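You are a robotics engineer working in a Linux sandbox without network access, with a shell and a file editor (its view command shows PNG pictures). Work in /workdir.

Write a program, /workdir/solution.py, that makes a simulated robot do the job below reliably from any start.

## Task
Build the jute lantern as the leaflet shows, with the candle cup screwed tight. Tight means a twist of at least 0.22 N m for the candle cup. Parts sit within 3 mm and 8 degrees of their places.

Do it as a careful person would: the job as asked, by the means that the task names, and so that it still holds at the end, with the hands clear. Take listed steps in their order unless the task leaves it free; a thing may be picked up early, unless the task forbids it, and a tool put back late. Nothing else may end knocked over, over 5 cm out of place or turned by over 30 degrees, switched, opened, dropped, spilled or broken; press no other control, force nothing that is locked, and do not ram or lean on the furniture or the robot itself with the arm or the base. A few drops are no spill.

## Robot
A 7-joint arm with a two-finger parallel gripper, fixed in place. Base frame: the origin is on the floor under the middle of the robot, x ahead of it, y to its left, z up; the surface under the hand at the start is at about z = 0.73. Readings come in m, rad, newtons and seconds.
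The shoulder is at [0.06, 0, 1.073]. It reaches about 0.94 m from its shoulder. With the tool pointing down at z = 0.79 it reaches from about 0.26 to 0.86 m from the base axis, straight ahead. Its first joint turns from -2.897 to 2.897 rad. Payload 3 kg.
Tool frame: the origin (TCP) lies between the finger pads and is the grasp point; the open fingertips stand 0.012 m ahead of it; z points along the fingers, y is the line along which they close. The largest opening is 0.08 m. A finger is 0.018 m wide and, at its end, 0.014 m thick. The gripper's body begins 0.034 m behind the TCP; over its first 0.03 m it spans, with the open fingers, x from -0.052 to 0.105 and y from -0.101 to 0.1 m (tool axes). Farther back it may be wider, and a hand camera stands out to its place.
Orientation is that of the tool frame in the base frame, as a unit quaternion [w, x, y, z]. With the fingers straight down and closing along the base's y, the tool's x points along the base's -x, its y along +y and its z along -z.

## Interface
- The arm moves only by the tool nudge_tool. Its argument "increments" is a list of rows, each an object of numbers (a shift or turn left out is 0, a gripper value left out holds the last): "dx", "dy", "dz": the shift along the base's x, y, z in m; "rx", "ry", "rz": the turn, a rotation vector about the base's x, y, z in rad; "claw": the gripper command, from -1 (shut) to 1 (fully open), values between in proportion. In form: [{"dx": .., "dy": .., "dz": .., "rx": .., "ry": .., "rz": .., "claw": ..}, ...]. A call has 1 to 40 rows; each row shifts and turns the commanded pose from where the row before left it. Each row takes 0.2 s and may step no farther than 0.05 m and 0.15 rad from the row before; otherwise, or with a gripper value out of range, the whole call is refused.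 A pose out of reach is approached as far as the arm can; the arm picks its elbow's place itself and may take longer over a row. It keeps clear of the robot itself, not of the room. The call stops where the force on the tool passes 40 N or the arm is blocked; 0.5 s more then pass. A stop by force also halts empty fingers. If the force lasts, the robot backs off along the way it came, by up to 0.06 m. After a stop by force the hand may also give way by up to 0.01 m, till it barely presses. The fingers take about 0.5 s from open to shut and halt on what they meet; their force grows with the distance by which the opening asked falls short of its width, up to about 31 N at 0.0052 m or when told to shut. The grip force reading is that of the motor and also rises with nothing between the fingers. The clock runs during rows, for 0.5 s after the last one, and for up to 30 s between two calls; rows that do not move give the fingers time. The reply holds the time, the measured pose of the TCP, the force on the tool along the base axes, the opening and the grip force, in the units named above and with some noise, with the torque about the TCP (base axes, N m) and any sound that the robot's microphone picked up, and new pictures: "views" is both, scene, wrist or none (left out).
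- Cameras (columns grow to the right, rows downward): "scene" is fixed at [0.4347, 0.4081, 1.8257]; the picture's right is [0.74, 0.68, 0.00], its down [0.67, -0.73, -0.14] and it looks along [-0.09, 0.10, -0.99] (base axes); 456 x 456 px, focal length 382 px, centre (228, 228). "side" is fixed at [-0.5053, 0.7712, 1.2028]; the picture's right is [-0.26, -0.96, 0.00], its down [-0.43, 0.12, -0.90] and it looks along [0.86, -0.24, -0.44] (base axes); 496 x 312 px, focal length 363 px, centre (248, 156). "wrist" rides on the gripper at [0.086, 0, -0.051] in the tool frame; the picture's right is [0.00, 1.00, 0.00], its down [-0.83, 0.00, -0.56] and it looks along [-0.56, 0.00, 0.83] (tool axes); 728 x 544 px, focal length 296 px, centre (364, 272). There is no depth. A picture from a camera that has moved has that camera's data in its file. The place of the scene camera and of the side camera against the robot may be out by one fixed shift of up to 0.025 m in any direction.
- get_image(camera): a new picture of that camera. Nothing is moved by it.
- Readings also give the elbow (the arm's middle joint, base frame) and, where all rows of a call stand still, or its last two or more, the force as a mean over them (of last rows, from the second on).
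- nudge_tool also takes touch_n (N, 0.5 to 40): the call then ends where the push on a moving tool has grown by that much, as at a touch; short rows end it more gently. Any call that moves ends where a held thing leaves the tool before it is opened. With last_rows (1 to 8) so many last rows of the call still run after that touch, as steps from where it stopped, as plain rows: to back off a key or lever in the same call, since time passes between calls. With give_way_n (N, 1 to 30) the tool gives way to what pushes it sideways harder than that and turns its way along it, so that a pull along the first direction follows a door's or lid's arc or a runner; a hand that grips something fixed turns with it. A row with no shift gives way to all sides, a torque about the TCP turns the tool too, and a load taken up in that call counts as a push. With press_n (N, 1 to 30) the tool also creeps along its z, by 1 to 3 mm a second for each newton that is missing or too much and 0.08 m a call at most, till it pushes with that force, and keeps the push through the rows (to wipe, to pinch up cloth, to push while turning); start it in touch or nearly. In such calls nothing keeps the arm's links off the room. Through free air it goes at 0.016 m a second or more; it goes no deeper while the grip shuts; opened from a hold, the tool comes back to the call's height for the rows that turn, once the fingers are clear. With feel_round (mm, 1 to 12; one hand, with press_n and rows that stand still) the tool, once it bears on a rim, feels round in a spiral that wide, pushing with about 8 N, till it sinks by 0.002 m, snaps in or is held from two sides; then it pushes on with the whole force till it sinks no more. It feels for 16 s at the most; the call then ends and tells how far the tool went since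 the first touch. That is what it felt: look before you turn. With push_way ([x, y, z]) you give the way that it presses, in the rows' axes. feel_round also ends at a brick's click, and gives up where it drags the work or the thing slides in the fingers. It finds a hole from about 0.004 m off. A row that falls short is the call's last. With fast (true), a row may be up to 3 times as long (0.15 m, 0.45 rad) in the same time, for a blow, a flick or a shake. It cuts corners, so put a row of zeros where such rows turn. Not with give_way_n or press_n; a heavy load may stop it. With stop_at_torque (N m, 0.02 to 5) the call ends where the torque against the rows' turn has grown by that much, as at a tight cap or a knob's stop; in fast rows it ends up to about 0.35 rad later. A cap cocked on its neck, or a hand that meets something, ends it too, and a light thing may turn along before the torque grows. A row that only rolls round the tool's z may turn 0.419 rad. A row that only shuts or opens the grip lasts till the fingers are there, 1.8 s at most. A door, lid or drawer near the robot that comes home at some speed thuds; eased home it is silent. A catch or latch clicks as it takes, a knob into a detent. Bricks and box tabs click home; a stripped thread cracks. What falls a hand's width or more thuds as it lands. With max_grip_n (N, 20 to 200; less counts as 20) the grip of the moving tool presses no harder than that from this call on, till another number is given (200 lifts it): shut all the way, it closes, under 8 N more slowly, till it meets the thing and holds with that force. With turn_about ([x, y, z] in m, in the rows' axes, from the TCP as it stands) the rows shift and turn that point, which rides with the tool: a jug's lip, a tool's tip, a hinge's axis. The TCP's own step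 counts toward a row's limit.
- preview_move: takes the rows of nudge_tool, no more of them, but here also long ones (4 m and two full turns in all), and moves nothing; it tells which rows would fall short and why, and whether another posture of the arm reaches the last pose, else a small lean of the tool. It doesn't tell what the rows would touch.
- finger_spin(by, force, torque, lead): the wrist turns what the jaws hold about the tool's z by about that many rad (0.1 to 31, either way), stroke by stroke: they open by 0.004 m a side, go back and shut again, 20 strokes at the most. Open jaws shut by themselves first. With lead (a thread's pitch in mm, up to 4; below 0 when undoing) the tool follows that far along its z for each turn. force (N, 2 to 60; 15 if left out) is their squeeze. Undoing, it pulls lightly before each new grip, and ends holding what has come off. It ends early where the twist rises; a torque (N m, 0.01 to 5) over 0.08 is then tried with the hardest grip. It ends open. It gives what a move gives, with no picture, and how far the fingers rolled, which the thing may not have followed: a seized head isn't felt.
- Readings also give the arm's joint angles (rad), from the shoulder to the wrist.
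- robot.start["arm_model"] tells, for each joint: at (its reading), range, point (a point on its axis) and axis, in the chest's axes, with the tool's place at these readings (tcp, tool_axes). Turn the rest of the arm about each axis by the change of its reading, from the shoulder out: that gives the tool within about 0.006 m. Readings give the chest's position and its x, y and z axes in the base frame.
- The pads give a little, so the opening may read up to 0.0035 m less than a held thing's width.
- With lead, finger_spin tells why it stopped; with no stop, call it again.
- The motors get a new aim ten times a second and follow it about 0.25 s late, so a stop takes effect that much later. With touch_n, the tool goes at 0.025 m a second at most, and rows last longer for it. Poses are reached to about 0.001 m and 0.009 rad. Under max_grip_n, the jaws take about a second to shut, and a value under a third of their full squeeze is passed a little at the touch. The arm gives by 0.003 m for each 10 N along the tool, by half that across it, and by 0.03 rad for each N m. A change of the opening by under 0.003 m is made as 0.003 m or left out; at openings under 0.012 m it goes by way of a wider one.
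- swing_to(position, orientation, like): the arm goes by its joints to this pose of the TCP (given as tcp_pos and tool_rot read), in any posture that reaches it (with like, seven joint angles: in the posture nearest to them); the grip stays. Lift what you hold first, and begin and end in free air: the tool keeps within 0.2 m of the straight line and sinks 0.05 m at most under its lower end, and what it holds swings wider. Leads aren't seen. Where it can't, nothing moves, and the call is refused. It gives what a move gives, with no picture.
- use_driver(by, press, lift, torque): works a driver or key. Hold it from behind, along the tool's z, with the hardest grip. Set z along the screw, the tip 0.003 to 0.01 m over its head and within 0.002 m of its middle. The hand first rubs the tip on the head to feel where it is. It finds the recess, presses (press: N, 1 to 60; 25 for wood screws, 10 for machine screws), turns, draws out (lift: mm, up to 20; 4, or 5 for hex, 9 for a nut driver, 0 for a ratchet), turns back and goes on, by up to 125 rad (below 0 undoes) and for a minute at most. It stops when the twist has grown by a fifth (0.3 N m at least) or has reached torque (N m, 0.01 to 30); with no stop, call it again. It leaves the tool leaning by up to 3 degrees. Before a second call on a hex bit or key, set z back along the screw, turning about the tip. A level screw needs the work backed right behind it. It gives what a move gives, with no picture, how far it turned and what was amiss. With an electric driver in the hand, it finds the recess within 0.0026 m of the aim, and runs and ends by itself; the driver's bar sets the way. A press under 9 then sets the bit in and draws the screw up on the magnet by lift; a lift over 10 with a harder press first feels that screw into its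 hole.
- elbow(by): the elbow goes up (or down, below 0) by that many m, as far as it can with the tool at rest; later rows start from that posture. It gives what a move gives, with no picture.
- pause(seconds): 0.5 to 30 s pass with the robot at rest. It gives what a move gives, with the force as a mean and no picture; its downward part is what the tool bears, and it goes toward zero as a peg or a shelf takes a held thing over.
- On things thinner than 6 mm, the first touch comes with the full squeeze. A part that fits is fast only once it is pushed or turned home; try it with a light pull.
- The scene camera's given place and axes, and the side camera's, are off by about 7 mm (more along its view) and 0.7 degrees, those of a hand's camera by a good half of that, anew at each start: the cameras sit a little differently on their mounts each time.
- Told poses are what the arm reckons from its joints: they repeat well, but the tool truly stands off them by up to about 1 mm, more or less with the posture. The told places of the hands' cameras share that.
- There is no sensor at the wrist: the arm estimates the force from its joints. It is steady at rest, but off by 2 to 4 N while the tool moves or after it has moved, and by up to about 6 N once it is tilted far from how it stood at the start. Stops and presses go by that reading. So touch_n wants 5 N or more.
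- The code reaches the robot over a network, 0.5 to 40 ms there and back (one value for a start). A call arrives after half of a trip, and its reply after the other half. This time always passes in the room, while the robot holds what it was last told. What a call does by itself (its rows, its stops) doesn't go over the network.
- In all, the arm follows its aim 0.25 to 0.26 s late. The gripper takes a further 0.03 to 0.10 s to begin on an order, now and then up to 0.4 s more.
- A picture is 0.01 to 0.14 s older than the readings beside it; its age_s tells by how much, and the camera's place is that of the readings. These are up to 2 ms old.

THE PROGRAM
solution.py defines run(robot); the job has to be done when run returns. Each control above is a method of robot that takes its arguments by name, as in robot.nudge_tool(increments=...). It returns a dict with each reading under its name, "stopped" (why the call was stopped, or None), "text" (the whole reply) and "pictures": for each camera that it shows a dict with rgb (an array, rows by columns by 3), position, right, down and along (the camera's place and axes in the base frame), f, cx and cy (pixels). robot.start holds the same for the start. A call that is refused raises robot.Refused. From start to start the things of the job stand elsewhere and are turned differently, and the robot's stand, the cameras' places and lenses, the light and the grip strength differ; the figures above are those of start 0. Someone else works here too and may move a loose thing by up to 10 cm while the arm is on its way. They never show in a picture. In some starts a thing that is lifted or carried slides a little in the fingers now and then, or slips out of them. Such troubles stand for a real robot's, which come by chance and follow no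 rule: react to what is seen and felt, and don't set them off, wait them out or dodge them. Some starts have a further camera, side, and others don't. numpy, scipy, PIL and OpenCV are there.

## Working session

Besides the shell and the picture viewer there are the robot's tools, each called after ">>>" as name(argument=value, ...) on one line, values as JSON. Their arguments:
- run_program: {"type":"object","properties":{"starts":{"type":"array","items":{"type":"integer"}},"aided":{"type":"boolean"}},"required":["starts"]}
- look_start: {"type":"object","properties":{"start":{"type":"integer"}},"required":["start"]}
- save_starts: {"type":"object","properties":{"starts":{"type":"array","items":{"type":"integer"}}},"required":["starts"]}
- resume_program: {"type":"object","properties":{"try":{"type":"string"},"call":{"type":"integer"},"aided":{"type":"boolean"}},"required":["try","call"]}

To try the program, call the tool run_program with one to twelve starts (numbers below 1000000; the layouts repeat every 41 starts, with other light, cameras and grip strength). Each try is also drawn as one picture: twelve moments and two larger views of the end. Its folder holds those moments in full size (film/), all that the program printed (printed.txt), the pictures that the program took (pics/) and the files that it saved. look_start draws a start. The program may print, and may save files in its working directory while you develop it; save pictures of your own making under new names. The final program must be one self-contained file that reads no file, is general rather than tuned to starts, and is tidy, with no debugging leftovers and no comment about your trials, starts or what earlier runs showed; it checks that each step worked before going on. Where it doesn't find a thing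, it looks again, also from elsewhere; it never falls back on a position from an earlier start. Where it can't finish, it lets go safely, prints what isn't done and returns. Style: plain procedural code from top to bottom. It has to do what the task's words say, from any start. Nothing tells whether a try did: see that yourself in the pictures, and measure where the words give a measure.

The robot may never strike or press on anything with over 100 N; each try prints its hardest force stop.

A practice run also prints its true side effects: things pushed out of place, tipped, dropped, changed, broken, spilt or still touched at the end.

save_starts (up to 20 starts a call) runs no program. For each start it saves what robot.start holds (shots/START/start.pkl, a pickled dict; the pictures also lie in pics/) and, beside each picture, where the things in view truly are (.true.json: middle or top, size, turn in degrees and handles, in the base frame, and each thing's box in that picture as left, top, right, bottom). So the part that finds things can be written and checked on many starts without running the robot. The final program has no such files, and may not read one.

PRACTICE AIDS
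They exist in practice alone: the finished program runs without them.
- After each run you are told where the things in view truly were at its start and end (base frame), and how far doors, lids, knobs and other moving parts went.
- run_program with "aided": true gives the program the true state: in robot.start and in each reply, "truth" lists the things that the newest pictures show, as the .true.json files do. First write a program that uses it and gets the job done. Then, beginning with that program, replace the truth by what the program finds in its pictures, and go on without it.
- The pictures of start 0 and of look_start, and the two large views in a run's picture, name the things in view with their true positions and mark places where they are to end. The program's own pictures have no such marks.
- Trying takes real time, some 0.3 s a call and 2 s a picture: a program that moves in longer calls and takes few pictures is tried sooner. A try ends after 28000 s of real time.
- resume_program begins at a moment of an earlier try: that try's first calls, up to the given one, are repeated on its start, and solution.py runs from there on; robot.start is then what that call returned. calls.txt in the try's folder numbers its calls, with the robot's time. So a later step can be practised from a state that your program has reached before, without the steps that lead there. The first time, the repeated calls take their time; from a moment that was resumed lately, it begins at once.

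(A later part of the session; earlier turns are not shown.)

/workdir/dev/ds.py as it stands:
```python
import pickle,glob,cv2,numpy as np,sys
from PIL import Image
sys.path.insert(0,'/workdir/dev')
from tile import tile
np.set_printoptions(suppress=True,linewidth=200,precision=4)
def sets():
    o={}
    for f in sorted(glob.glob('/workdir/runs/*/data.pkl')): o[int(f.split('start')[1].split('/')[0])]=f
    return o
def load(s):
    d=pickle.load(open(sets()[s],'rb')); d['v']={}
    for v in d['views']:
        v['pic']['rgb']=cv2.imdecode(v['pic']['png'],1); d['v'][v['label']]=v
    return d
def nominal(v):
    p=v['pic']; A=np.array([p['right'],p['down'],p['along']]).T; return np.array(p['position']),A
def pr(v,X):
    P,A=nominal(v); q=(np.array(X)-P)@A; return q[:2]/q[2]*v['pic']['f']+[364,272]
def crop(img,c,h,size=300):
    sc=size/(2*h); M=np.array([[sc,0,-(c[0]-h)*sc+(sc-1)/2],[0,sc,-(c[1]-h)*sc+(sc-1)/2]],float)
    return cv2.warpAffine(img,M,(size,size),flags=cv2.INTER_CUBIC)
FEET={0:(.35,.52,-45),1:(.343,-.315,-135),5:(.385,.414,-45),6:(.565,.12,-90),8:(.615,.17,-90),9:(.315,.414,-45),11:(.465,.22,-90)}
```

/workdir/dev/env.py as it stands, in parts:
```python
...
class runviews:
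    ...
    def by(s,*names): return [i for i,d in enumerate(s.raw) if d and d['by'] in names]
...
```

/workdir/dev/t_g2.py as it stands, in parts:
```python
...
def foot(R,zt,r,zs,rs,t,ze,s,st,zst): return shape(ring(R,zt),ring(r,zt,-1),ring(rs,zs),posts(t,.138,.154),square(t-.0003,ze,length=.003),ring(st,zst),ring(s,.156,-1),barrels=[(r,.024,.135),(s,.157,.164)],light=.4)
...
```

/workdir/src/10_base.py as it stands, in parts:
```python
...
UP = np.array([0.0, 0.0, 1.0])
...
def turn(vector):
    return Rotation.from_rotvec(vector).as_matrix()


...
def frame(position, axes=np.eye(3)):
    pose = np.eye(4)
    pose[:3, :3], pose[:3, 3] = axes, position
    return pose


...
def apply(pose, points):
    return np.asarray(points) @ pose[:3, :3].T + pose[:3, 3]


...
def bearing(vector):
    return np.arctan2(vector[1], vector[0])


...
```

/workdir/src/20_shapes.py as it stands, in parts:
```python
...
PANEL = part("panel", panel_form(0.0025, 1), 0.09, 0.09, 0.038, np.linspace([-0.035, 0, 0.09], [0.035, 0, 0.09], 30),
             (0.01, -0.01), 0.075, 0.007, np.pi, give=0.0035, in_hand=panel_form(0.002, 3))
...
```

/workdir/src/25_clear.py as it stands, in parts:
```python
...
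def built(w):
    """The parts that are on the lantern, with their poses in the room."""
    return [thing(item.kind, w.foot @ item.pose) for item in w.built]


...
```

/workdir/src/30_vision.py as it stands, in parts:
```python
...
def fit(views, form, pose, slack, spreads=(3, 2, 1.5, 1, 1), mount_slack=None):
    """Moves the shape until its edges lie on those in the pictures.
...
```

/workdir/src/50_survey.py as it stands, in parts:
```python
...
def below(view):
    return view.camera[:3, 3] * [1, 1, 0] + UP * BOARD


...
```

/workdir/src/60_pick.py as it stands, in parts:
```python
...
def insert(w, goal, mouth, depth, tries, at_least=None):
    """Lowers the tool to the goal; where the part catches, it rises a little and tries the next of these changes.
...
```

>>> run_program(starts=[20,21,22,23,24,25,26,27])

```text
start 20: the program ran to its end; ended at 984 s after 541 calls; force stops 0; side effects: none; picture: runs/070_start20/film.png
truly, at the start (base frame, m): wound drum middle [0.577, 0.347, 0.749], turned 70.0 degrees; walnut disc middle [0.419, 0.589, 0.743], turned 172.0 degrees; wound drum middle [0.39, 0.51, 0.749], turned -91.0 degrees; walnut disc middle [0.454, 0.524, 0.743], turned 63.0 degrees; wound drum middle [0.263, 0.521, 0.746], turned 145.0 degrees; walnut disc middle [0.338, 0.347, 0.743], turned 127.0 degrees; wound drum middle [0.369, 0.414, 0.747], turned -21.0 degrees; slotted lantern floor middle [0.311, -0.039, 0.748], turned -68.0 degrees; battery candle middle [0.43, -0.262, 0.764], turned 177.0 degrees; wound shade panel middle [0.52, -0.055, 0.783], turned -90.0 degrees; wound shade panel middle [0.57, -0.055, 0.783], turned -90.0 degrees; wound shade panel middle [0.52, -0.195, 0.783], turned -90.0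 degrees; wound shade panel middle [0.57, -0.195, 0.783], turned -90.0 degrees; lantern roof middle [0.335, -0.205, 0.756], turned -90.0 degrees; candle cup middle [0.442, -0.158, 0.75], turned -140.0 degrees; lantern foot middle [0.465, 0.17, 0.813], turned -90.0 degrees
truly, at the end (base frame, m): wound drum middle [0.465, 0.17, 0.765], turned 120.0 degrees; walnut disc middle [0.466, 0.17, 0.813], turned 108.0 degrees; wound drum middle [0.466, 0.17, 0.797], turned -109.0 degrees; walnut disc middle [0.465, 0.169, 0.843], turned -2.0 degrees; wound drum middle [0.465, 0.17, 0.828], turned 64.0 degrees; walnut disc middle [0.465, 0.17, 0.781], turned 87.0 degrees; wound drum middle [0.465, 0.169, 0.857], turned -86.0 degrees; slotted lantern floor middle [0.465, 0.169, 0.876], turned -19.0 degrees; battery candle middle [0.465, 0.17, 0.924], turned -134.0 degrees; wound shade panel middle [0.425, 0.183, 0.917], turned -109.0 degrees; wound shade panel middle [0.452, 0.129, 0.917], turned 161.0 degrees; wound shade panel middle [0.478, 0.21, 0.917], turned -19.0 degrees; wound shade panel middle [0.506, 0.155, 0.917], turned -109.0 degrees; lantern roof middle [0.466, 0.169, 0.97], turned -19.0 degrees; candle cup middle [0.465, 0.17, 0.898], turned 43.0 degrees; lantern foot middle [0.465, 0.17, 0.813], turned -109.0 degrees
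The lantern is built.

start 21: the program ran to its end; ended at 1011 s after 540 calls; force stops 1, the hardest at 52 N; side effects: none; picture: runs/070_start21/film.png
truly, at the start (base frame, m): wound drum middle [0.543, 0.343, 0.749], turned -124.0 degrees; walnut disc middle [0.462, 0.368, 0.743], turned 174.0 degrees; wound drum middle [0.435, 0.455, 0.749], turned -90.0 degrees; walnut disc middle [0.391, 0.389, 0.743], turned 127.0 degrees; wound drum middle [0.518, 0.213, 0.748], turned -98.0 degrees; walnut disc middle [0.336, 0.488, 0.743], turned 93.0 degrees; wound drum middle [0.442, 0.243, 0.747], turned -34.0 degrees; slotted lantern floor middle [0.334, -0.105, 0.748], turned 105.0 degrees; battery candle middle [0.476, -0.171, 0.764], turned 67.0 degrees; wound shade panel middle [0.52, -0.154, 0.783], turned -93.0 degrees; wound shade panel middle [0.57, -0.156, 0.783], turned -93.0 degrees; wound shade panel middle [0.513, -0.293, 0.783], turned -93.0 degrees; wound shade panel middle [0.563, -0.296, 0.783], turned -93.0 degrees; lantern roof middle [0.326, -0.361, 0.756], turned -131.0 degrees; candle cup middle [0.34, -0.231, 0.75], turned -101.0 degrees; lantern foot middle [0.465, 0.07, 0.813], turned -90.0 degrees
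truly, at the end (base frame, m): wound drum middle [0.464, 0.07, 0.765], turned -160.0 degrees; walnut disc middle [0.464, 0.069, 0.781], turned 115.0 degrees; wound drum middle [0.464, 0.069, 0.797], turned -150.0 degrees; walnut disc middle [0.464, 0.07, 0.813], turned 68.0 degrees; wound drum middle [0.464, 0.07, 0.828], turned -135.0 degrees; walnut disc middle [0.464, 0.069, 0.843], turned 33.0 degrees; wound drum middle [0.464, 0.069, 0.857], turned -71.0 degrees; slotted lantern floor middle [0.464, 0.069, 0.876], turned 164.0 degrees; battery candle middle [0.464, 0.069, 0.924], turned -39.0 degrees; wound shade panel middle [0.422, 0.08, 0.917], turned -105.0 degrees; wound shade panel middle [0.452, 0.028, 0.917], turned 164.0 degrees; wound shade panel middle [0.474, 0.108, 0.917], turned 164.0 degrees; wound shade panel middle [0.505, 0.058, 0.917], turned -106.0 degrees; lantern roof middle [0.464, 0.069, 0.97], turned -105.0 degrees; candle cup middle [0.464, 0.069, 0.898], turned 107.0 degrees; lantern foot middle [0.464, 0.069, 0.813], turned -104.0 degrees
The lantern is built.

start 22: the program ran to its end; ended at 964 s after 529 calls; force stops 0; side effects: none; picture: runs/070_start22/film.png
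truly, at the start (base frame, m): wound drum middle [0.673, 0.469, 0.749], turned -134.0 degrees; walnut disc middle [0.522, 0.531, 0.743], turned -99.0 degrees; wound drum middle [0.535, 0.605, 0.749], turned -90.0 degrees; walnut disc middle [0.444, 0.635, 0.743], turned -81.0 degrees; wound drum middle [0.615, 0.624, 0.748], turned 92.0 degrees; walnut disc middle [0.429, 0.482, 0.743], turned 9.0 degrees; wound drum middle [0.505, 0.436, 0.747], turned 158.0 degrees; slotted lantern floor middle [0.423, -0.072, 0.748], turned 164.0 degrees; battery candle middle [0.543, -0.189, 0.764], turned -178.0 degrees; wound shade panel middle [0.618, 0.004, 0.783], turned -88.0 degrees; wound shade panel middle [0.668, 0.006, 0.783], turned -88.0 degrees; wound shade panel middle [0.622, -0.136, 0.783], turned -88.0 degrees; wound shade panel middle [0.672, -0.134, 0.783], turned -88.0 degrees; lantern roof middle [0.437, -0.212, 0.756], turned 176.0 degrees; candle cup middle [0.558, 0.018, 0.75], turned 86.0 degrees; shade board middle [0.535, -0.069, 0.739], turned -88.0 degrees
truly, at the end (base frame, m): wound drum middle [0.564, 0.221, 0.765], turned -108.0 degrees; walnut disc middle [0.565, 0.221, 0.781], turned -140.0 degrees; wound drum middle [0.564, 0.221, 0.797], turned -108.0 degrees; walnut disc middle [0.564, 0.221, 0.813], turned -145.0 degrees; wound drum middle [0.564, 0.221, 0.828], turned -61.0 degrees; walnut disc middle [0.564, 0.221, 0.843], turned -55.0 degrees; wound drum middle [0.564, 0.22, 0.857], turned 140.0 degrees; slotted lantern floor middle [0.564, 0.221, 0.876], turned 161.0 degrees; battery candle middle [0.565, 0.221, 0.924], turned -130.0 degrees; wound shade panel middle [0.604, 0.207, 0.917], turned -109.0 degrees; wound shade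 panel middle [0.549, 0.181, 0.917], turned 161.0 degrees; wound shade panel middle [0.579, 0.261, 0.917], turned -19.0 degrees; wound shade panel middle [0.526, 0.234, 0.917], turned -109.0 degrees; lantern roof middle [0.563, 0.222, 0.97], turned -110.0 degrees; candle cup middle [0.564, 0.221, 0.898], turned -85.0 degrees; lantern foot middle [0.564, 0.221, 0.813], turned -108.0 degrees
The lantern is built.

start 23: the program ran to its end; ended at 948 s after 526 calls; force stops 0; side effects: none; picture: runs/070_start23/film.png
truly, at the start (base frame, m): wound drum middle [0.547, 0.318, 0.749], turned -172.0 degrees; walnut disc middle [0.377, 0.465, 0.743], turned -95.0 degrees; wound drum middle [0.463, 0.396, 0.749], turned -92.0 degrees; walnut disc middle [0.431, 0.519, 0.743], turned -14.0 degrees; wound drum middle [0.346, 0.243, 0.748], turned 139.0 degrees; walnut disc middle [0.393, 0.372, 0.743], turned -31.0 degrees; wound drum middle [0.495, 0.24, 0.747], turned 11.0 degrees; slotted lantern floor middle [0.439, -0.127, 0.748], turned -150.0 degrees; battery candle middle [0.515, -0.352, 0.764], turned 74.0 degrees; wound shade panel middle [0.571, -0.174, 0.783], turned -89.0 degrees; wound shade panel middle [0.621, -0.173, 0.783], turned -89.0 degrees; wound shade panel middle [0.573, -0.314, 0.783], turned -89.0 degrees; wound shade panel middle [0.623, -0.313, 0.783], turned -89.0 degrees; lantern roof middle [0.388, -0.326, 0.756], turned -89.0 degrees; candle cup middle [0.492, -0.243, 0.75], turned -142.0 degrees; drum board middle [0.479, 0.366, 0.737], turned -95.0 degrees
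truly, at the end (base frame, m): wound drum middle [0.514, 0.069, 0.765], turned 148.0 degrees; walnut disc middle [0.514, 0.069, 0.843], turned -156.0 degrees; wound drum middle [0.515, 0.069, 0.797], turned -133.0 degrees; walnut disc middle [0.514, 0.069, 0.781], turned -75.0 degrees; wound drum middle [0.514, 0.07, 0.828], turned 77.0 degrees; walnut disc middle [0.514, 0.07, 0.813], turned -138.0 degrees; wound drum middle [0.515, 0.069, 0.857], turned -28.0 degrees; slotted lantern floor middle [0.515, 0.07, 0.876], turned -107.0 degrees; battery candle middle [0.515, 0.069, 0.924], turned 124.0 degrees; wound shade panel middle [0.474, 0.083, 0.917], turned -107.0 degrees; wound shade panel middle [0.556, 0.056, 0.917], turned -107.0 degrees; wound shade panel middle [0.527, 0.11, 0.917], turned 163.0 degrees; wound shade panel middle [0.501, 0.028, 0.917], turned 163.0 degrees; lantern roof middle [0.515, 0.07, 0.97], turned -18.0 degrees; candle cup middle [0.515, 0.069, 0.898], turned 59.0 degrees; lantern foot middle [0.515, 0.069, 0.813], turned -107.0 degrees
The lantern is built.

start 24: the program ran to its end; ended at 1016 s after 550 calls; force stops 0; side effects: none; picture: runs/070_start24/film.png
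truly, at the start (base frame, m): wound drum middle [0.649, 0.417, 0.749], turned 97.0 degrees; walnut disc middle [0.507, 0.469, 0.743], turned -178.0 degrees; wound drum middle [0.455, 0.586, 0.749], turned 75.0 degrees; walnut disc middle [0.454, 0.409, 0.743], turned -48.0 degrees; wound drum middle [0.574, 0.58, 0.748], turned -96.0 degrees; walnut disc middle [0.455, 0.344, 0.743], turned -136.0 degrees; wound drum middle [0.426, 0.512, 0.747], turned -73.0 degrees; slotted lantern floor middle [0.428, -0.029, 0.748], turned -87.0 degrees; battery candle middle [0.422, -0.127, 0.764], turned 37.0 degrees; wound shade panel middle [0.613, -0.03, 0.783], turned -87.0 degrees; wound shade panel middle [0.663, -0.028, 0.783], turned -87.0 degrees; wound shade panel middle [0.62, -0.17, 0.783], turned -87.0 degrees; wound shade panel middle [0.67, -0.168, 0.783], turned -87.0 degrees; lantern roof middle [0.421, -0.25, 0.756], turned -167.0 degrees; candle cup middle [0.543, -0.004, 0.75], turned -177.0 degrees; lantern foot middle [0.565, 0.17, 0.813], turned -90.0 degrees
truly, at the end (base frame, m): wound drum middle [0.565, 0.169, 0.765], turned 83.0 degrees; walnut disc middle [0.564, 0.169, 0.843], turned 140.0 degrees; wound drum middle [0.564, 0.169, 0.797], turned 11.0 degrees; walnut disc middle [0.565, 0.169, 0.813], turned -89.0 degrees; wound drum middle [0.565, 0.169, 0.828], turned -136.0 degrees; walnut disc middle [0.564, 0.168, 0.781], turned -178.0 degrees; wound drum middle [0.565, 0.169, 0.857], turned -137.0 degrees; slotted lantern floor middle [0.564, 0.169, 0.876], turned -112.0 degrees; battery candle middle [0.564, 0.17, 0.924], turned 83.0 degrees; wound shade panel middle [0.581, 0.208, 0.917], turned 158.0 degrees; wound shade panel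 middle [0.548, 0.129, 0.917], turned 158.0 degrees; wound shade panel middle [0.604, 0.153, 0.917], turned -112.0 degrees; wound shade panel middle [0.524, 0.185, 0.917], turned -112.0 degrees; lantern roof middle [0.564, 0.169, 0.97], turned -112.0 degrees; candle cup middle [0.564, 0.169, 0.898], turned 14.0 degrees; lantern foot middle [0.564, 0.169, 0.813], turned -109.0 degrees
Setback: the brown drum has been moved.
The lantern is built.

start 25: the program ran to its end; ended at 1157 s after 627 calls; force stops 0; side effects: none; picture: runs/070_start25/film.png
truly, at the start (base frame, m): wound drum middle [0.236, 0.625, 0.749], turned 46.0 degrees; walnut disc middle [-0.031, 0.662, 0.743], turned 74.0 degrees; wound drum middle [0.005, 0.729, 0.749], turned -44.0 degrees; walnut disc middle [0.104, 0.662, 0.743], turned -95.0 degrees; wound drum middle [0.177, 0.799, 0.747], turned 121.0 degrees; walnut disc middle [0.036, 0.641, 0.743], turned 112.0 degrees; wound drum middle [0.084, 0.578, 0.747], turned 37.0 degrees; slotted lantern floor middle [0.357, 0.265, 0.748], turned -50.0 degrees; battery candle middle [0.484, 0.223, 0.764], turned -48.0 degrees; wound shade panel middle [0.505, 0.376, 0.783], turned -50.0 degrees; wound shade panel middle [0.543, 0.409, 0.783], turned -50.0 degrees; wound shade panel middle [0.595, 0.269, 0.783], turned -50.0 degrees; wound shade panel middle [0.633, 0.302, 0.783], turned -50.0 degrees; lantern roof middle [0.517, 0.1, 0.756], turned 129.0 degrees; candle cup middle [0.432, 0.351, 0.75], turned -151.0 degrees; shade board middle [0.485, 0.268, 0.739], turned -50.0 degrees
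truly, at the end (base frame, m): wound drum middle [0.315, 0.484, 0.765], turned 8.0 degrees; walnut disc middle [0.315, 0.485, 0.843], turned 14.0 degrees; wound drum middle [0.315, 0.484, 0.797], turned -108.0 degrees; walnut disc middle [0.315, 0.484, 0.813], turned -130.0 degrees; wound drum middle [0.315, 0.484, 0.828], turned -22.0 degrees; walnut disc middle [0.315, 0.484, 0.781], turned 75.0 degrees; wound drum middle [0.315, 0.484, 0.857], turned -1.0 degrees; slotted lantern floor middle [0.315, 0.485, 0.876], turned -61.0 degrees; battery candle middle [0.314, 0.485, 0.924], turned -19.0 degrees; wound shade panel middle [0.277, 0.464, 0.917], turned -61.0 degrees; wound shade panel middle [0.336, 0.447, 0.917], turned -152.0 degrees; wound shade panel middle [0.294, 0.522, 0.917], turned -151.0 degrees; wound shade panel middle [0.352, 0.505, 0.917], turned -61.0 degrees; lantern roof middle [0.314, 0.485, 0.97], turned -152.0 degrees; candle cup middle [0.315, 0.484, 0.898], turned 46.0 degrees; lantern foot middle [0.315, 0.484, 0.813], turned -60.0 degrees
Setback: the yellow drum slipped out of the fingers.
Setback: the floor has been moved.
The lantern is built.

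start 26: the program ran to its end; ended at 1392 s after 716 calls; force stops 0; side effects: none; picture: runs/070_start26/film.png
truly, at the start (base frame, m): wound drum middle [0.348, 0.661, 0.749], turned -12.0 degrees; walnut disc middle [0.114, 0.666, 0.743], turned 91.0 degrees; wound drum middle [0.067, 0.745, 0.749], turned 159.0 degrees; walnut disc middle [0.118, 0.574, 0.743], turned 68.0 degrees; wound drum middle [0.237, 0.747, 0.748], turned -6.0 degrees; walnut disc middle [0.18, 0.54, 0.743], turned 81.0 degrees; wound drum middle [0.202, 0.629, 0.747], turned -47.0 degrees; slotted lantern floor middle [0.409, 0.243, 0.748], turned 73.0 degrees; battery candle middle [0.673, 0.145, 0.764], turned -48.0 degrees; wound shade panel middle [0.583, 0.36, 0.783], turned -45.0 degrees; wound shade panel middle [0.618, 0.395, 0.783], turned -45.0 degrees; wound shade panel middle [0.683, 0.261, 0.783], turned -45.0 degrees; wound shade panel middle [0.718, 0.297, 0.783], turned -45.0 degrees; lantern roof middle [0.541, 0.136, 0.756], turned -46.0 degrees; candle cup middle [0.617, 0.209, 0.75], turned -150.0 degrees; lantern foot middle [0.385, 0.484, 0.813], turned -45.0 degrees
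truly, at the end (base frame, m): wound drum middle [0.385, 0.486, 0.765], turned -33.0 degrees; walnut disc middle [0.385, 0.487, 0.813], turned 46.0 degrees; wound drum middle [0.385, 0.486, 0.797], turned 108.0 degrees; walnut disc middle [0.386, 0.486, 0.843], turned 23.0 degrees; wound drum middle [0.386, 0.486, 0.828], turned -55.0 degrees; walnut disc middle [0.385, 0.486, 0.781], turned 12.0 degrees; wound drum middle [0.386, 0.486, 0.857], turned -91.0 degrees; slotted lantern floor middle [0.386, 0.486, 0.876], turned 114.0 degrees; battery candle middle [0.386, 0.486, 0.924], turned 1.0 degrees; wound shade panel middle [0.425, 0.504, 0.917], turned -66.0 degrees; wound shade panel middle [0.369, 0.526, 0.917], turned -156.0 degrees; wound shade panel middle [0.403, 0.447, 0.917], turned -156.0 degrees; wound shade panel middle [0.346, 0.469, 0.917], turned -66.0 degrees; lantern roof middle [0.387, 0.486, 0.97], turned 24.0 degrees; candle cup middle [0.386, 0.486, 0.898], turned 0.0 degrees; lantern foot middle [0.386, 0.486, 0.813], turned -66.0 degrees
Setback: the candle does not go in.
Setback: the panel slipped out of the fingers.
The lantern is built.

start 27: the program ran to its end; ended at 1085 s after 580 calls; force stops 0; side effects: none; picture: runs/070_start27/film.png
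truly, at the start (base frame, m): wound drum middle [0.152, 0.653, 0.749], turned -95.0 degrees; walnut disc middle [0.041, 0.569, 0.743], turned -167.0 degrees; wound drum middle [-0.108, 0.69, 0.749], turned -104.0 degrees; walnut disc middle [0.065, 0.501, 0.743], turned 68.0 degrees; wound drum middle [0.13, 0.531, 0.748], turned 50.0 degrees; walnut disc middle [-0.036, 0.73, 0.743], turned 110.0 degrees; wound drum middle [0.035, 0.656, 0.747], turned 142.0 degrees; slotted lantern floor middle [0.321, 0.201, 0.748], turned -78.0 degrees; battery candle middle [0.577, 0.154, 0.764], turned 144.0 degrees; wound shade panel middle [0.495, 0.322, 0.783], turned -46.0 degrees; wound shade panel middle [0.531, 0.356, 0.783], turned -46.0 degrees; wound shade panel middle [0.593, 0.221, 0.783], turned -46.0 degrees; wound shade panel middle [0.629, 0.256, 0.783], turned -46.0 degrees; lantern roof middle [0.452, 0.091, 0.756], turned -113.0 degrees; candle cup middle [0.484, 0.223, 0.75], turned -171.0 degrees; lantern foot middle [0.279, 0.449, 0.813], turned -45.0 degrees
truly, at the end (base frame, m): wound drum middle [0.279, 0.448, 0.765], turned -136.0 degrees; walnut disc middle [0.28, 0.448, 0.781], turned 151.0 degrees; wound drum middle [0.279, 0.448, 0.797], turned -50.0 degrees; walnut disc middle [0.279, 0.448, 0.813], turned 3.0 degrees; wound drum middle [0.279, 0.448, 0.828], turned 9.0 degrees; walnut disc middle [0.279, 0.447, 0.843], turned 2.0 degrees; wound drum middle [0.28, 0.447, 0.857], turned 77.0 degrees; slotted lantern floor middle [0.279, 0.448, 0.876], turned -66.0 degrees; battery candle middle [0.279, 0.449, 0.924], turned -140.0 degrees; wound shade panel middle [0.319, 0.465, 0.917], turned -66.0 degrees; wound shade panel middle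 [0.296, 0.409, 0.917], turned -156.0 degrees; wound shade panel middle [0.262, 0.487, 0.917], turned -156.0 degrees; wound shade panel middle [0.24, 0.431, 0.917], turned -66.0 degrees; lantern roof middle [0.279, 0.448, 0.97], turned -66.0 degrees; candle cup middle [0.28, 0.448, 0.898], turned 0.0 degrees; lantern foot middle [0.28, 0.448, 0.813], turned -64.0 degrees
The lantern is built.
```

```bash
cd /workdir && cat > dev/t1.py <<'E'
import sys; sys.path.insert(0,'dev')
from env import *
for r in sys.argv[1:]:
    V=runviews(r); fl=[t for d in V.raw[1:] for t in d['truth'] if 'floor' in t['name']][-1]
    c=np.array(fl['centre']); R=turn(UP*np.radians(fl['yaw'])); last=None; print(r)
    for i,d in enumerate(V.raw):
        if not d: continue
        P=sorted((int(round(np.degrees(bearing((np.array(t['centre'])-c)@R))/90))%4,round(float(np.hypot(*(np.array(t['centre'])-c)[:2]))*1000,1),t['tilt']) for t in d['truth'] if 'panel' in t['name'] and abs(t['centre'][2]-.917)<.003)
        if P and P!=last and (last is None or not set(P)<=set(last)): print(' ',i,d['call'],d['by'],P); last=P
E
python dev/t1.py 066_start93 066_start128 066_start6 066_start51 069_start93 068_start51; grep -v "nudge_tool$" runs/070_start21/calls.txt | head -20; ls runs/070_start21/pics | head -3; awk '/===== 12/{p=1} p' runs/066_start93/log.txt | grep -E "insert|check_grip|is_seated|stop" | cut -c1-150
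```

```text
066_start93
  134 485 look_at [(3, 42.4, 0)]
  140 510 look_at [(0, 43.3, 0), (3, 42.4, 0)]
  146 535 look_at [(0, 40.2, 3), (2, 43.3, 1), (3, 42.4, 0)]
  152 560 look_at [(0, 40.2, 3), (1, 43.3, 0), (2, 43.3, 0), (3, 42.4, 0)]
066_start128
  129 455 look_at [(2, 44.3, 3)]
  135 480 look_at [(2, 42.1, 0), (3, 43.8, 0)]
  141 505 look_at [(1, 42.1, 0), (2, 42.1, 0), (3, 42.9, 1)]
  147 530 look_at [(0, 43.4, 0), (1, 42.9, 0), (2, 42.1, 0), (3, 42.9, 0)]
066_start6
  134 463 look_at [(1, 43.0, 0)]
  140 488 look_at [(0, 42.7, 0), (1, 43.0, 0)]
  146 513 look_at [(0, 42.7, 0), (1, 43.0, 0), (2, 42.7, 0)]
  152 538 look_at [(0, 42.7, 0), (1, 43.0, 0), (2, 42.7, 0), (3, 44.0, 0)]
  164 576 look_at [(0, 42.7, 0), (1, 43.0, 0), (2, 42.7, 0), (3, 43.0, 0)]
066_start51
  117 416 look_at [(2, 43.4, 0)]
  123 441 look_at [(1, 42.4, 0), (2, 43.4, 0)]
  129 466 look_at [(1, 42.4, 0), (2, 43.4, 0), (3, 43.7, 0)]
  135 491 look_at [(0, 42.7, 0), (1, 42.4, 0), (2, 43.4, 0), (3, 43.7, 0)]
  147 529 look_at [(0, 42.7, 1), (1, 42.4, 0), (2, 43.4, 0), (3, 43.7, 0)]
069_start93
  1 573 look_down [(0, 40.2, 3), (1, 43.3, 0), (2, 43.3, 0), (3, 42.4, 0)]
  21 657 look_at [(0, 40.5, 3), (1, 41.4, 2), (2, 42.4, 1), (3, 42.4, 0)]
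  23 668 look_at [(0, 40.5, 3), (1, 43.3, 0), (2, 43.3, 0), (3, 42.4, 0)]
  30 688 take [(0, 40.2, 3), (1, 43.3, 0), (2, 43.3, 0), (3, 43.3, 0)]
  31 699 look_down [(0, 40.2, 3), (1, 43.3, 0), (2, 43.3, 0), (3, 42.4, 0)]
  37 725 look_at [(0, 41.1, 3), (1, 42.4, 1), (2, 42.4, 1), (3, 42.1, 1)]
  39 736 look_at [(0, 41.1, 3), (1, 43.3, 0), (2, 43.3, 0), (3, 43.3, 0)]
  53 796 look_at [(0, 41.1, 4), (1, 43.3, 0), (2, 43.3, 0), (3, 43.3, 0)]
  55 809 look_at [(0, 43.3, 0), (1, 43.3, 0), (2, 43.3, 0), (3, 43.3, 0)]
068_start51
  1 504 look_down [(0, 42.7, 0), (1, 42.4, 0), (2, 43.4, 0), (3, 43.7, 0)]
  21 593 look_at [(0, 40.8, 3), (1, 41.5, 1), (2, 43.4, 0), (3, 42.7, 0)]
  23 606 look_at [(0, 40.8, 3), (1, 42.4, 0), (2, 43.4, 0), (3, 43.7, 0)]
  30 626 take [(0, 40.8, 3), (1, 42.7, 0), (2, 43.4, 0), (3, 43.7, 0)]
  31 637 look_down [(0, 40.8, 3), (1, 42.4, 0), (2, 43.4, 0), (3, 43.7, 0)]
  37 663 look_at [(0, 40.8, 3), (1, 41.5, 1), (2, 41.2, 2), (3, 43.7, 0)]
  39 677 look_at [(0, 40.8, 3), (1, 42.4, 0), (2, 43.4, 0), (3, 43.7, 0)]
  55 749 look_at [(0, 40.8, 3), (1, 41.5, 2), (2, 43.4, 0), (3, 42.7, 1)]
  57 763 look_at [(0, 40.5, 3), (1, 42.4, 1), (2, 43.4, 0), (3, 43.7, 1)]
  59 777 look_at [(0, 42.7, 0), (1, 42.4, 0), (2, 43.4, 0), (3, 43.7, 0)]
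289 518.3 s finger_spin
291 548.7 s finger_spin
293 579.9 s finger_spin
295 609.8 s finger_spin
474 876.8 s swing_to
000_scene.json
000_scene.png
000_side.json
[474 v133] check_grip e=0.67 n=1 slide [0.0, -0.1, 0.1] twist [ 0.2  0.  -0.1] err [1.1, -0.5, 1.9] yaw -0.5
[478 v133]   stop  [0.4794, 0.2598, 0.9591] [-0.9, 0.6, 2.4] 0.0051
[481 v133] insert calls 5 off [-0.8, 0.2, 1.0] F [2.6, 0.6, 3.8]
[485 v134] is_seated True panel views 1 like 0.00 e=0.16 off [-5.4, -14.6, 3.0] err [0.7, -0.6, 0.5] yaw -0.5 t=958 real=2157
[502 v139] check_grip e=0.68 n=1 slide [0.1, -0.2, -0.1] twist [-0.4  0.1 -0.1] err [0.1, -0.5, 1.5] yaw -0.3
[506 v139] insert calls 2 off [0.1, -0.0, 0.5] F [-1.9, 1.2, 3.3]
[510 v140] is_seated True panel views 1 like 0.39 e=0.43 off [6.0, -2.2, 2.5] err [0.3, -0.9, 0.9] yaw -0.2 t=998 real=2219
[527 v145] check_grip e=0.72 n=1 slide [-0.5, -0.3, 0.5] twist [-0.2  0.2  0.5] err [0.4, -1.1, 0.9] yaw 0.0
[531 v145] insert calls 2 off [0.6, 0.7, 0.6] F [-0.3, 1.3, 4.2]
[535 v146] is_seated True panel views 1 like 0.56 e=0.23 off [-15.3, 5.6, 3.0] err [-0.3, -1.3, 0.5] yaw -0.3 t=1036 real=2284
[552 v151] check_grip e=0.71 n=1 slide [0.3, -0.0, 0.0] twist [ 0.  -0.1  0.2] err [-0.3, 0.1, 1.7] yaw -0.4
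[556 v151]   stop  [0.4511, 0.1783, 0.9476] [-1.8, 0.3, 2.6] 0.0051
[556 v151] insert calls 2 off [-0.4, 0.0, 2.2] F [-1.8, 0.3, 2.6]
[560 v152] is_seated True panel views 1 like 1.00 e=0.25 off [5.8, 14.8, 3.0] err [0.0, -0.5, 0.2] yaw -0.3 t=1075 real=2344
[590 v163] check_grip e=0.55 n=1 slide [0.1, 0.3, -0.1] twist [ 0.3 -0.1 -0.2] err [-0.6, -1.6, 1.4] yaw -0.2
[594 v163] insert calls 2 off [0.4, 0.1, 2.8] F [-3.1, 0.6, 7.5]
[598 v164] is_seated True roof views 1 like 1.00 e=0.62 off [1.1, 0.3, -0.1] err [-1.2, -1.8, 2.2] yaw -0.1 t=1133 real=2413
```

```bash
cd /workdir && cat runs/070_start21/printed.txt; ls runs/070_start21/film runs/070_start21/pics | sed -n '1,20p;$p'; cat runs/070_start21/pics/$(ls runs/070_start21/pics | grep wrist.json | tail -1); python - <<'E'
import numpy as np
for s in (21,23):
    t=np.array([float(l.split()[1]) for l in open(f'/workdir/runs/070_start{s}/calls.txt')]); d=np.diff(t,prepend=0)
    print(s); 
    for a in range(280,len(t),20): print(a+1,' '.join('%.1f'%x for x in d[a:a+20]))
E
grep -h "stop " runs/0[5-6]*/log.txt | grep -v "stop  \[" | grep -v "held thing" | cut -c1-170 | head -20
```

```text
The lantern is built.
runs/070_start21/film:
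00_0s.png
01_30s.png
02_105s.png
03_140s.png
04_176s.png
05_244s.png
06_309s.png
07_430s.png
08_549s.png
09_677s.png
10_927s.png
11_1011s.png

runs/070_start21/pics:
000_scene.json
000_scene.png
000_side.json
000_side.png
000_wrist.json
587_wrist.png
{"position": [0.483, -0.0244, 1.1051], "right": [-0.981, -0.194, -0.0033], "down": [-0.1621, 0.8095, 0.5643], "along": [-0.1067, 0.5541, -0.8255], "f": 295.9, "cx": 364.0, "cy": 272.0, "age_s": 0.116}21
281 3.4 1.3 1.4 1.1 0.8 1.2 0.7 1.6 29.3 1.2 29.2 1.2 30.0 0.7 29.2 0.7 4.9 1.3 1.1 0.8
301 1.3 0.7 1.4 0.7 1.3 0.7 1.4 0.7 1.3 0.8 1.3 0.7 1.4 0.7 1.4 0.7 1.3 0.7 1.3 0.8
321 1.3 0.7 1.5 0.7 1.3 0.8 1.4 0.7 1.3 0.7 1.4 0.7 2.0 5.7 1.3 1.2 0.7 1.3 0.8 1.3
341 0.7 1.4 0.7 1.3 0.8 1.3 0.8 1.3 0.7 1.4 0.7 1.4 0.7 1.4 0.7 1.3 0.7 2.0 1.3 1.2
361 0.8 3.5 1.6 0.7 2.1 5.0 2.2 0.8 1.3 2.9 1.3 1.4 0.7 1.8 1.9 3.8 0.7 0.7 1.6 0.7
381 1.3 1.5 0.8 4.3 1.3 1.6 0.9 0.8 1.8 1.3 0.8 2.4 1.5 1.1 2.7 1.1 1.4 0.7 1.8 2.3
401 2.5 0.8 0.7 1.5 0.8 1.3 4.1 0.7 4.0 1.3 1.6 1.1 0.8 3.6 2.1 0.7 1.5 0.8 1.0 2.7
421 1.2 1.3 0.7 1.8 2.4 3.1 0.7 0.8 1.5 0.7 1.2 3.9 0.8 3.8 1.3 1.6 1.1 0.8 3.5 1.3
441 0.7 1.6 0.8 1.0 2.7 1.2 1.3 0.7 1.8 2.4 3.3 0.7 0.8 1.5 0.7 1.1 3.9 0.8 3.7 1.3
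461 1.5 1.2 0.7 3.0 0.8 0.7 4.2 0.7 0.7 4.2 0.8 0.7 1.2 2.6 3.5 0.7 0.8 34.8 1.4 0.7
481 1.6 0.7 1.1 2.7 1.1 1.4 0.7 1.8 2.3 3.1 0.8 0.7 1.6 0.7 1.0 3.9 0.7 2.3 0.8 0.9
501 3.9 1.3 1.6 1.1 0.8 3.2 0.7 0.7 4.1 2.0 0.7 1.6 0.7 1.6 1.9 1.4 1.3 0.7 2.0 2.3
521 4.3 0.7 0.7 1.6 0.7 1.2 1.5 0.8 3.7 1.3 1.4 1.4 0.8 3.0 0.7 0.7 1.0 0.7 1.2 1.1
23
281 1.4 1.3 1.2 0.7 1.2 0.8 1.6 29.6 0.7 30.1 0.8 30.5 0.8 29.8 0.8 4.5 1.4 1.1 0.8 1.3
301 0.7 1.4 0.7 1.4 0.7 1.3 0.8 1.3 0.8 1.4 0.7 1.3 0.8 1.3 0.7 1.4 0.7 1.4 0.7 1.3
321 0.8 1.3 0.8 1.3 0.7 1.4 0.8 1.3 0.7 1.4 0.8 1.5 5.7 1.4 1.1 0.8 1.3 0.8 1.3 0.8
341 1.4 0.7 1.4 0.7 1.4 0.7 1.4 0.7 1.4 0.7 1.4 0.7 1.4 0.7 1.5 0.7 1.5 1.4 1.2 0.7
361 3.6 1.5 0.8 1.4 0.8 1.3 0.7 1.6 2.9 1.2 1.3 0.8 1.7 2.0 3.5 0.8 0.7 1.6 0.7 2.2
381 1.5 0.8 4.3 1.3 1.6 1.0 0.7 2.1 1.3 0.8 1.6 0.7 1.1 2.5 1.2 1.3 0.8 1.7 2.4 2.7
401 0.8 0.7 1.6 0.7 1.3 3.9 0.7 4.1 1.4 1.5 1.2 0.8 3.2 1.5 0.7 1.6 0.7 1.0 2.8 1.1
421 1.4 0.7 1.8 2.4 3.3 0.8 0.7 1.6 0.7 1.1 4.2 0.7 4.2 1.4 1.5 1.2 0.7 3.5 1.4 0.7
441 1.6 0.8 1.0 2.8 1.1 1.4 0.7 1.8 2.3 2.4 0.7 0.8 1.5 0.8 1.0 4.0 0.7 3.9 1.4 1.5
461 1.2 0.8 2.9 1.5 0.8 1.5 0.7 1.1 2.7 1.2 1.3 0.8 1.7 2.4 3.4 0.7 0.8 1.5 0.7 1.0
481 4.0 0.7 4.0 2.2 1.5 1.2 0.8 3.0 0.7 0.8 3.8 1.9 0.8 1.6 0.7 1.7 2.0 1.1 1.4 0.7
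501 1.8 2.4 3.5 0.7 0.8 1.6 0.7 1.0 1.7 0.7 3.6 0.9 1.2 1.2 1.3 1.3 2.2 0.7 0.8 3.0
521 0.7 0.7 0.9 0.8 1.1 1.2
[174 v47]   stop stopped in row 17: the force on the tool passed its limit at [0.511, -0.0637, 0.8055] [-0.2, -0.8, 2.8] 0.0054
[1152 v299]   stop stopped in row 17: the force on the tool passed its limit at [0.4618, 0.3473, 0.754] [0.7, 3.9, 0.1] 0.0619
[453 v99]   stop stopped in row 3: the force on the tool passed its limit at  [0.0921, -0.409, 0.7505] [1.1, 1.5, 1.4] 0.0802
[1201 v292]   stop stopped in row 1: the force on the tool passed its limit at  [0.0924, -0.4089, 0.7578] [1.6, 0.0, 2.7] 0.0802
[1369 v331]   stop stopped in row 17: the force on the tool passed its limit at [0.1158, -0.3658, 0.7506] [2.4, 0.0, 0.4] 0.0635
```

```bash
cd /workdir && python - <<'E'
import numpy as np
for s in (21,):
    t=np.array([float(l.split()[1]) for l in open(f'/workdir/runs/070_start{s}/calls.txt')]); d=np.diff(t,prepend=0)
    for a in range(0,280,25): print(a+1,' '.join('%.1f'%x for x in d[a:a+25]))
E
ls runs/070_start21/pics | grep wrist.png | tr -d '_wrist.png' | tr '\n' ' '
cat > dev/t2.py <<'E'
import sys; sys.path.insert(0,'dev')
from env import *
def es(view,place):
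    return [round(float(fit([view], PANEL.form, place @ frame([0, 0, 0], turn([lean, 0, 0])),[0.0005, 0.0005, 0.002, 0.01, 0.005, 0.01], (3, 2, 1.5, 1))[1]),2) for lean in (0, 0.055, -0.055)]
for r in sys.argv[1:]:
    V=runviews(r)
    for i in V.by('look_down'):
        w=V.w(i)
        if len(w.built)!=14: continue
        v=V[i]
        if np.hypot(*(below(v)-w.foot[:3,3])[:2])>.08: continue
        out=[]
        for it in built(w)[10:]:
            t=min((t for t in v.truth if 'panel' in t['name']),key=lambda t:np.linalg.norm(t['centre']-apply(it.pose,UP*.045)))
            out.append((t['tilt'],es(v,it.pose)))
        print(r,i,out)
E
python dev/t2.py 066_start93 066_start128 066_start6 066_start51 069_start93 068_start51
```

```text
1 2.2 0.8 0.7 2.0 0.7 0.7 1.9 0.8 0.7 7.6 0.8 0.7 2.2 0.7 2.2 0.7 2.0 0.7 2.0 0.8 14.9 0.7 0.8 4.1 0.8
26 0.7 4.9 1.5 0.7 4.0 0.7 0.8 33.9 1.6 0.7 1.4 0.7 1.3 1.8 1.1 1.3 0.8 1.8 1.9 2.2 0.8 0.7 1.7 0.8 0.9
51 1.7 0.7 8.6 1.9 1.4 1.3 1.2 0.8 1.2 3.2 1.7 0.7 1.5 0.8 1.5 1.5 1.2 1.3 0.7 1.8 2.0 2.4 0.7 0.8 1.5
76 0.8 0.9 1.7 0.7 8.6 1.1 1.1 1.3 0.7 1.3 3.7 1.6 0.7 1.4 0.7 1.6 1.8 1.1 1.3 0.7 1.8 2.0 2.9 0.7 0.8
101 1.5 0.7 1.0 1.7 0.7 8.6 1.7 1.7 1.4 1.2 0.8 1.0 3.4 1.7 0.7 1.4 0.7 1.5 1.4 1.1 1.3 0.8 1.7 2.0 2.5
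126 0.8 0.7 1.6 0.7 0.9 1.7 0.7 8.6 1.3 1.1 1.3 0.7 1.1 2.7 2.3 0.7 1.5 0.7 1.4 1.7 1.2 1.3 0.7 1.8 2.0
151 1.1 0.7 0.8 1.5 0.8 0.8 1.8 0.7 8.5 1.6 1.3 1.4 0.9 0.7 0.9 4.2 1.7 0.7 1.4 0.8 1.6 1.3 1.2 1.3 0.7
176 1.8 2.0 3.2 0.7 0.8 1.5 0.8 0.8 1.8 0.7 8.5 1.4 1.1 1.0 0.7 0.9 2.4 1.9 0.7 1.4 0.7 1.4 1.8 1.1 1.9
201 0.7 1.8 1.9 1.6 0.7 0.7 1.6 0.7 0.9 1.7 0.8 8.5 1.1 1.4 1.3 1.2 0.7 2.0 0.7 1.0 0.7 1.0 0.7 1.0 0.7
226 1.0 0.7 1.0 0.7 1.0 0.7 1.0 0.7 2.1 2.5 1.6 0.7 1.7 0.8 2.0 1.6 1.1 1.3 0.8 1.8 2.1 2.8 0.8 0.7 2.0
251 0.7 0.8 1.7 0.8 6.5 1.6 1.1 1.2 0.7 3.1 1.5 0.7 1.4 0.8 1.4 1.9 1.1 1.0 1.1 0.7 1.8 2.0 3.1 0.8 0.7
276 1.5 0.8 1.3 1.9 0.7 3.4 1.3 1.4 1.1 0.8 1.2 0.7 1.6 29.3 1.2 29.2 1.2 30.0 0.7 29.2 0.7 4.9 1.3 1.1 0.8
000 003 007 010 014 016 019 021 024 028 032 036 040 044 046 052 058 061 071 076 078 084 090 092 102 107 109 115 120 123 133 138 140 145 151 153 162 166 168 174 179 181 191 196 198 203 209 211 220 224 226 232 237 239 249 251 253 255 257 259 261 263 265 270 272 277 283 285 293 296 299 305 310 312 321 323 335 340 342 344 346 348 350 352 354 356 358 360 362 365 367 369 371 373 378 380 382 384 386 388 390 392 395 397 399 403 406 410 415 421 423 431 434 436 441 447 449 457 460 462 467 473 475 483 486 488 493 499 501 509 512 515 518 524 527 529 535 540 542 553 556 559 561 567 572 574 582 585 587 066_start93 158 [(0, [0.77, 0.34, 0.58]), (3, [0.29, 0.71, 0.11]), (0, [0.71, 0.32, 0.54]), (0, [0.68, 0.3, 0.48])]
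066_start128 153 [(0, [0.77, 0.67, 0.33]), (0, [0.74, 0.64, 0.33]), (0, [0.81, 0.36, 0.71]), (0, [0.74, 0.41, 0.56])]
066_start6 158 [(0, [0.77, 0.68, 0.36]), (0, [0.75, 0.33, 0.63]), (0, [0.67, 0.57, 0.25]), (0, [0.63, 0.28, 0.65])]
066_start51 141 [(0, [0.67, 0.29, 0.46]), (0, [0.67, 0.27, 0.49]), (0, [0.58, 0.58, 0.2]), (0, [0.61, 0.2, 0.48])]
069_start93 1 [(0, [0.75, 0.33, 0.62]), (3, [0.28, 0.69, 0.12]), (0, [0.71, 0.34, 0.55]), (0, [0.64, 0.27, 0.49])]
069_start93 15 [(0, [0.76, 0.32, 0.57]), (3, [0.29, 0.7, 0.11]), (0, [0.73, 0.33, 0.56]), (0, [0.63, 0.26, 0.46])]
069_start93 31 [(0, [0.73, 0.31, 0.59]), (3, [0.28, 0.66, 0.09]), (0, [0.72, 0.32, 0.51]), (0, [0.62, 0.24, 0.47])]
069_start93 47 [(0, [0.76, 0.34, 0.61]), (3, [0.29, 0.69, 0.14]), (0, [0.7, 0.33, 0.47]), (0, [0.67, 0.29, 0.43])]
068_start51 1 [(0, [0.71, 0.31, 0.49]), (0, [0.69, 0.27, 0.48]), (0, [0.54, 0.54, 0.19]), (0, [0.59, 0.19, 0.46])]
068_start51 15 [(0, [0.66, 0.28, 0.48]), (0, [0.71, 0.29, 0.5]), (0, [0.54, 0.61, 0.16]), (0, [0.57, 0.2, 0.46])]
068_start51 31 [(0, [0.7, 0.32, 0.52]), (0, [0.71, 0.27, 0.49]), (0, [0.55, 0.54, 0.2]), (3, [0.49, 0.21, 0.75])]
068_start51 49 [(0, [0.71, 0.33, 0.49]), (0, [0.69, 0.25, 0.48]), (0, [0.54, 0.56, 0.16]), (3, [0.44, 0.21, 0.8])]
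```

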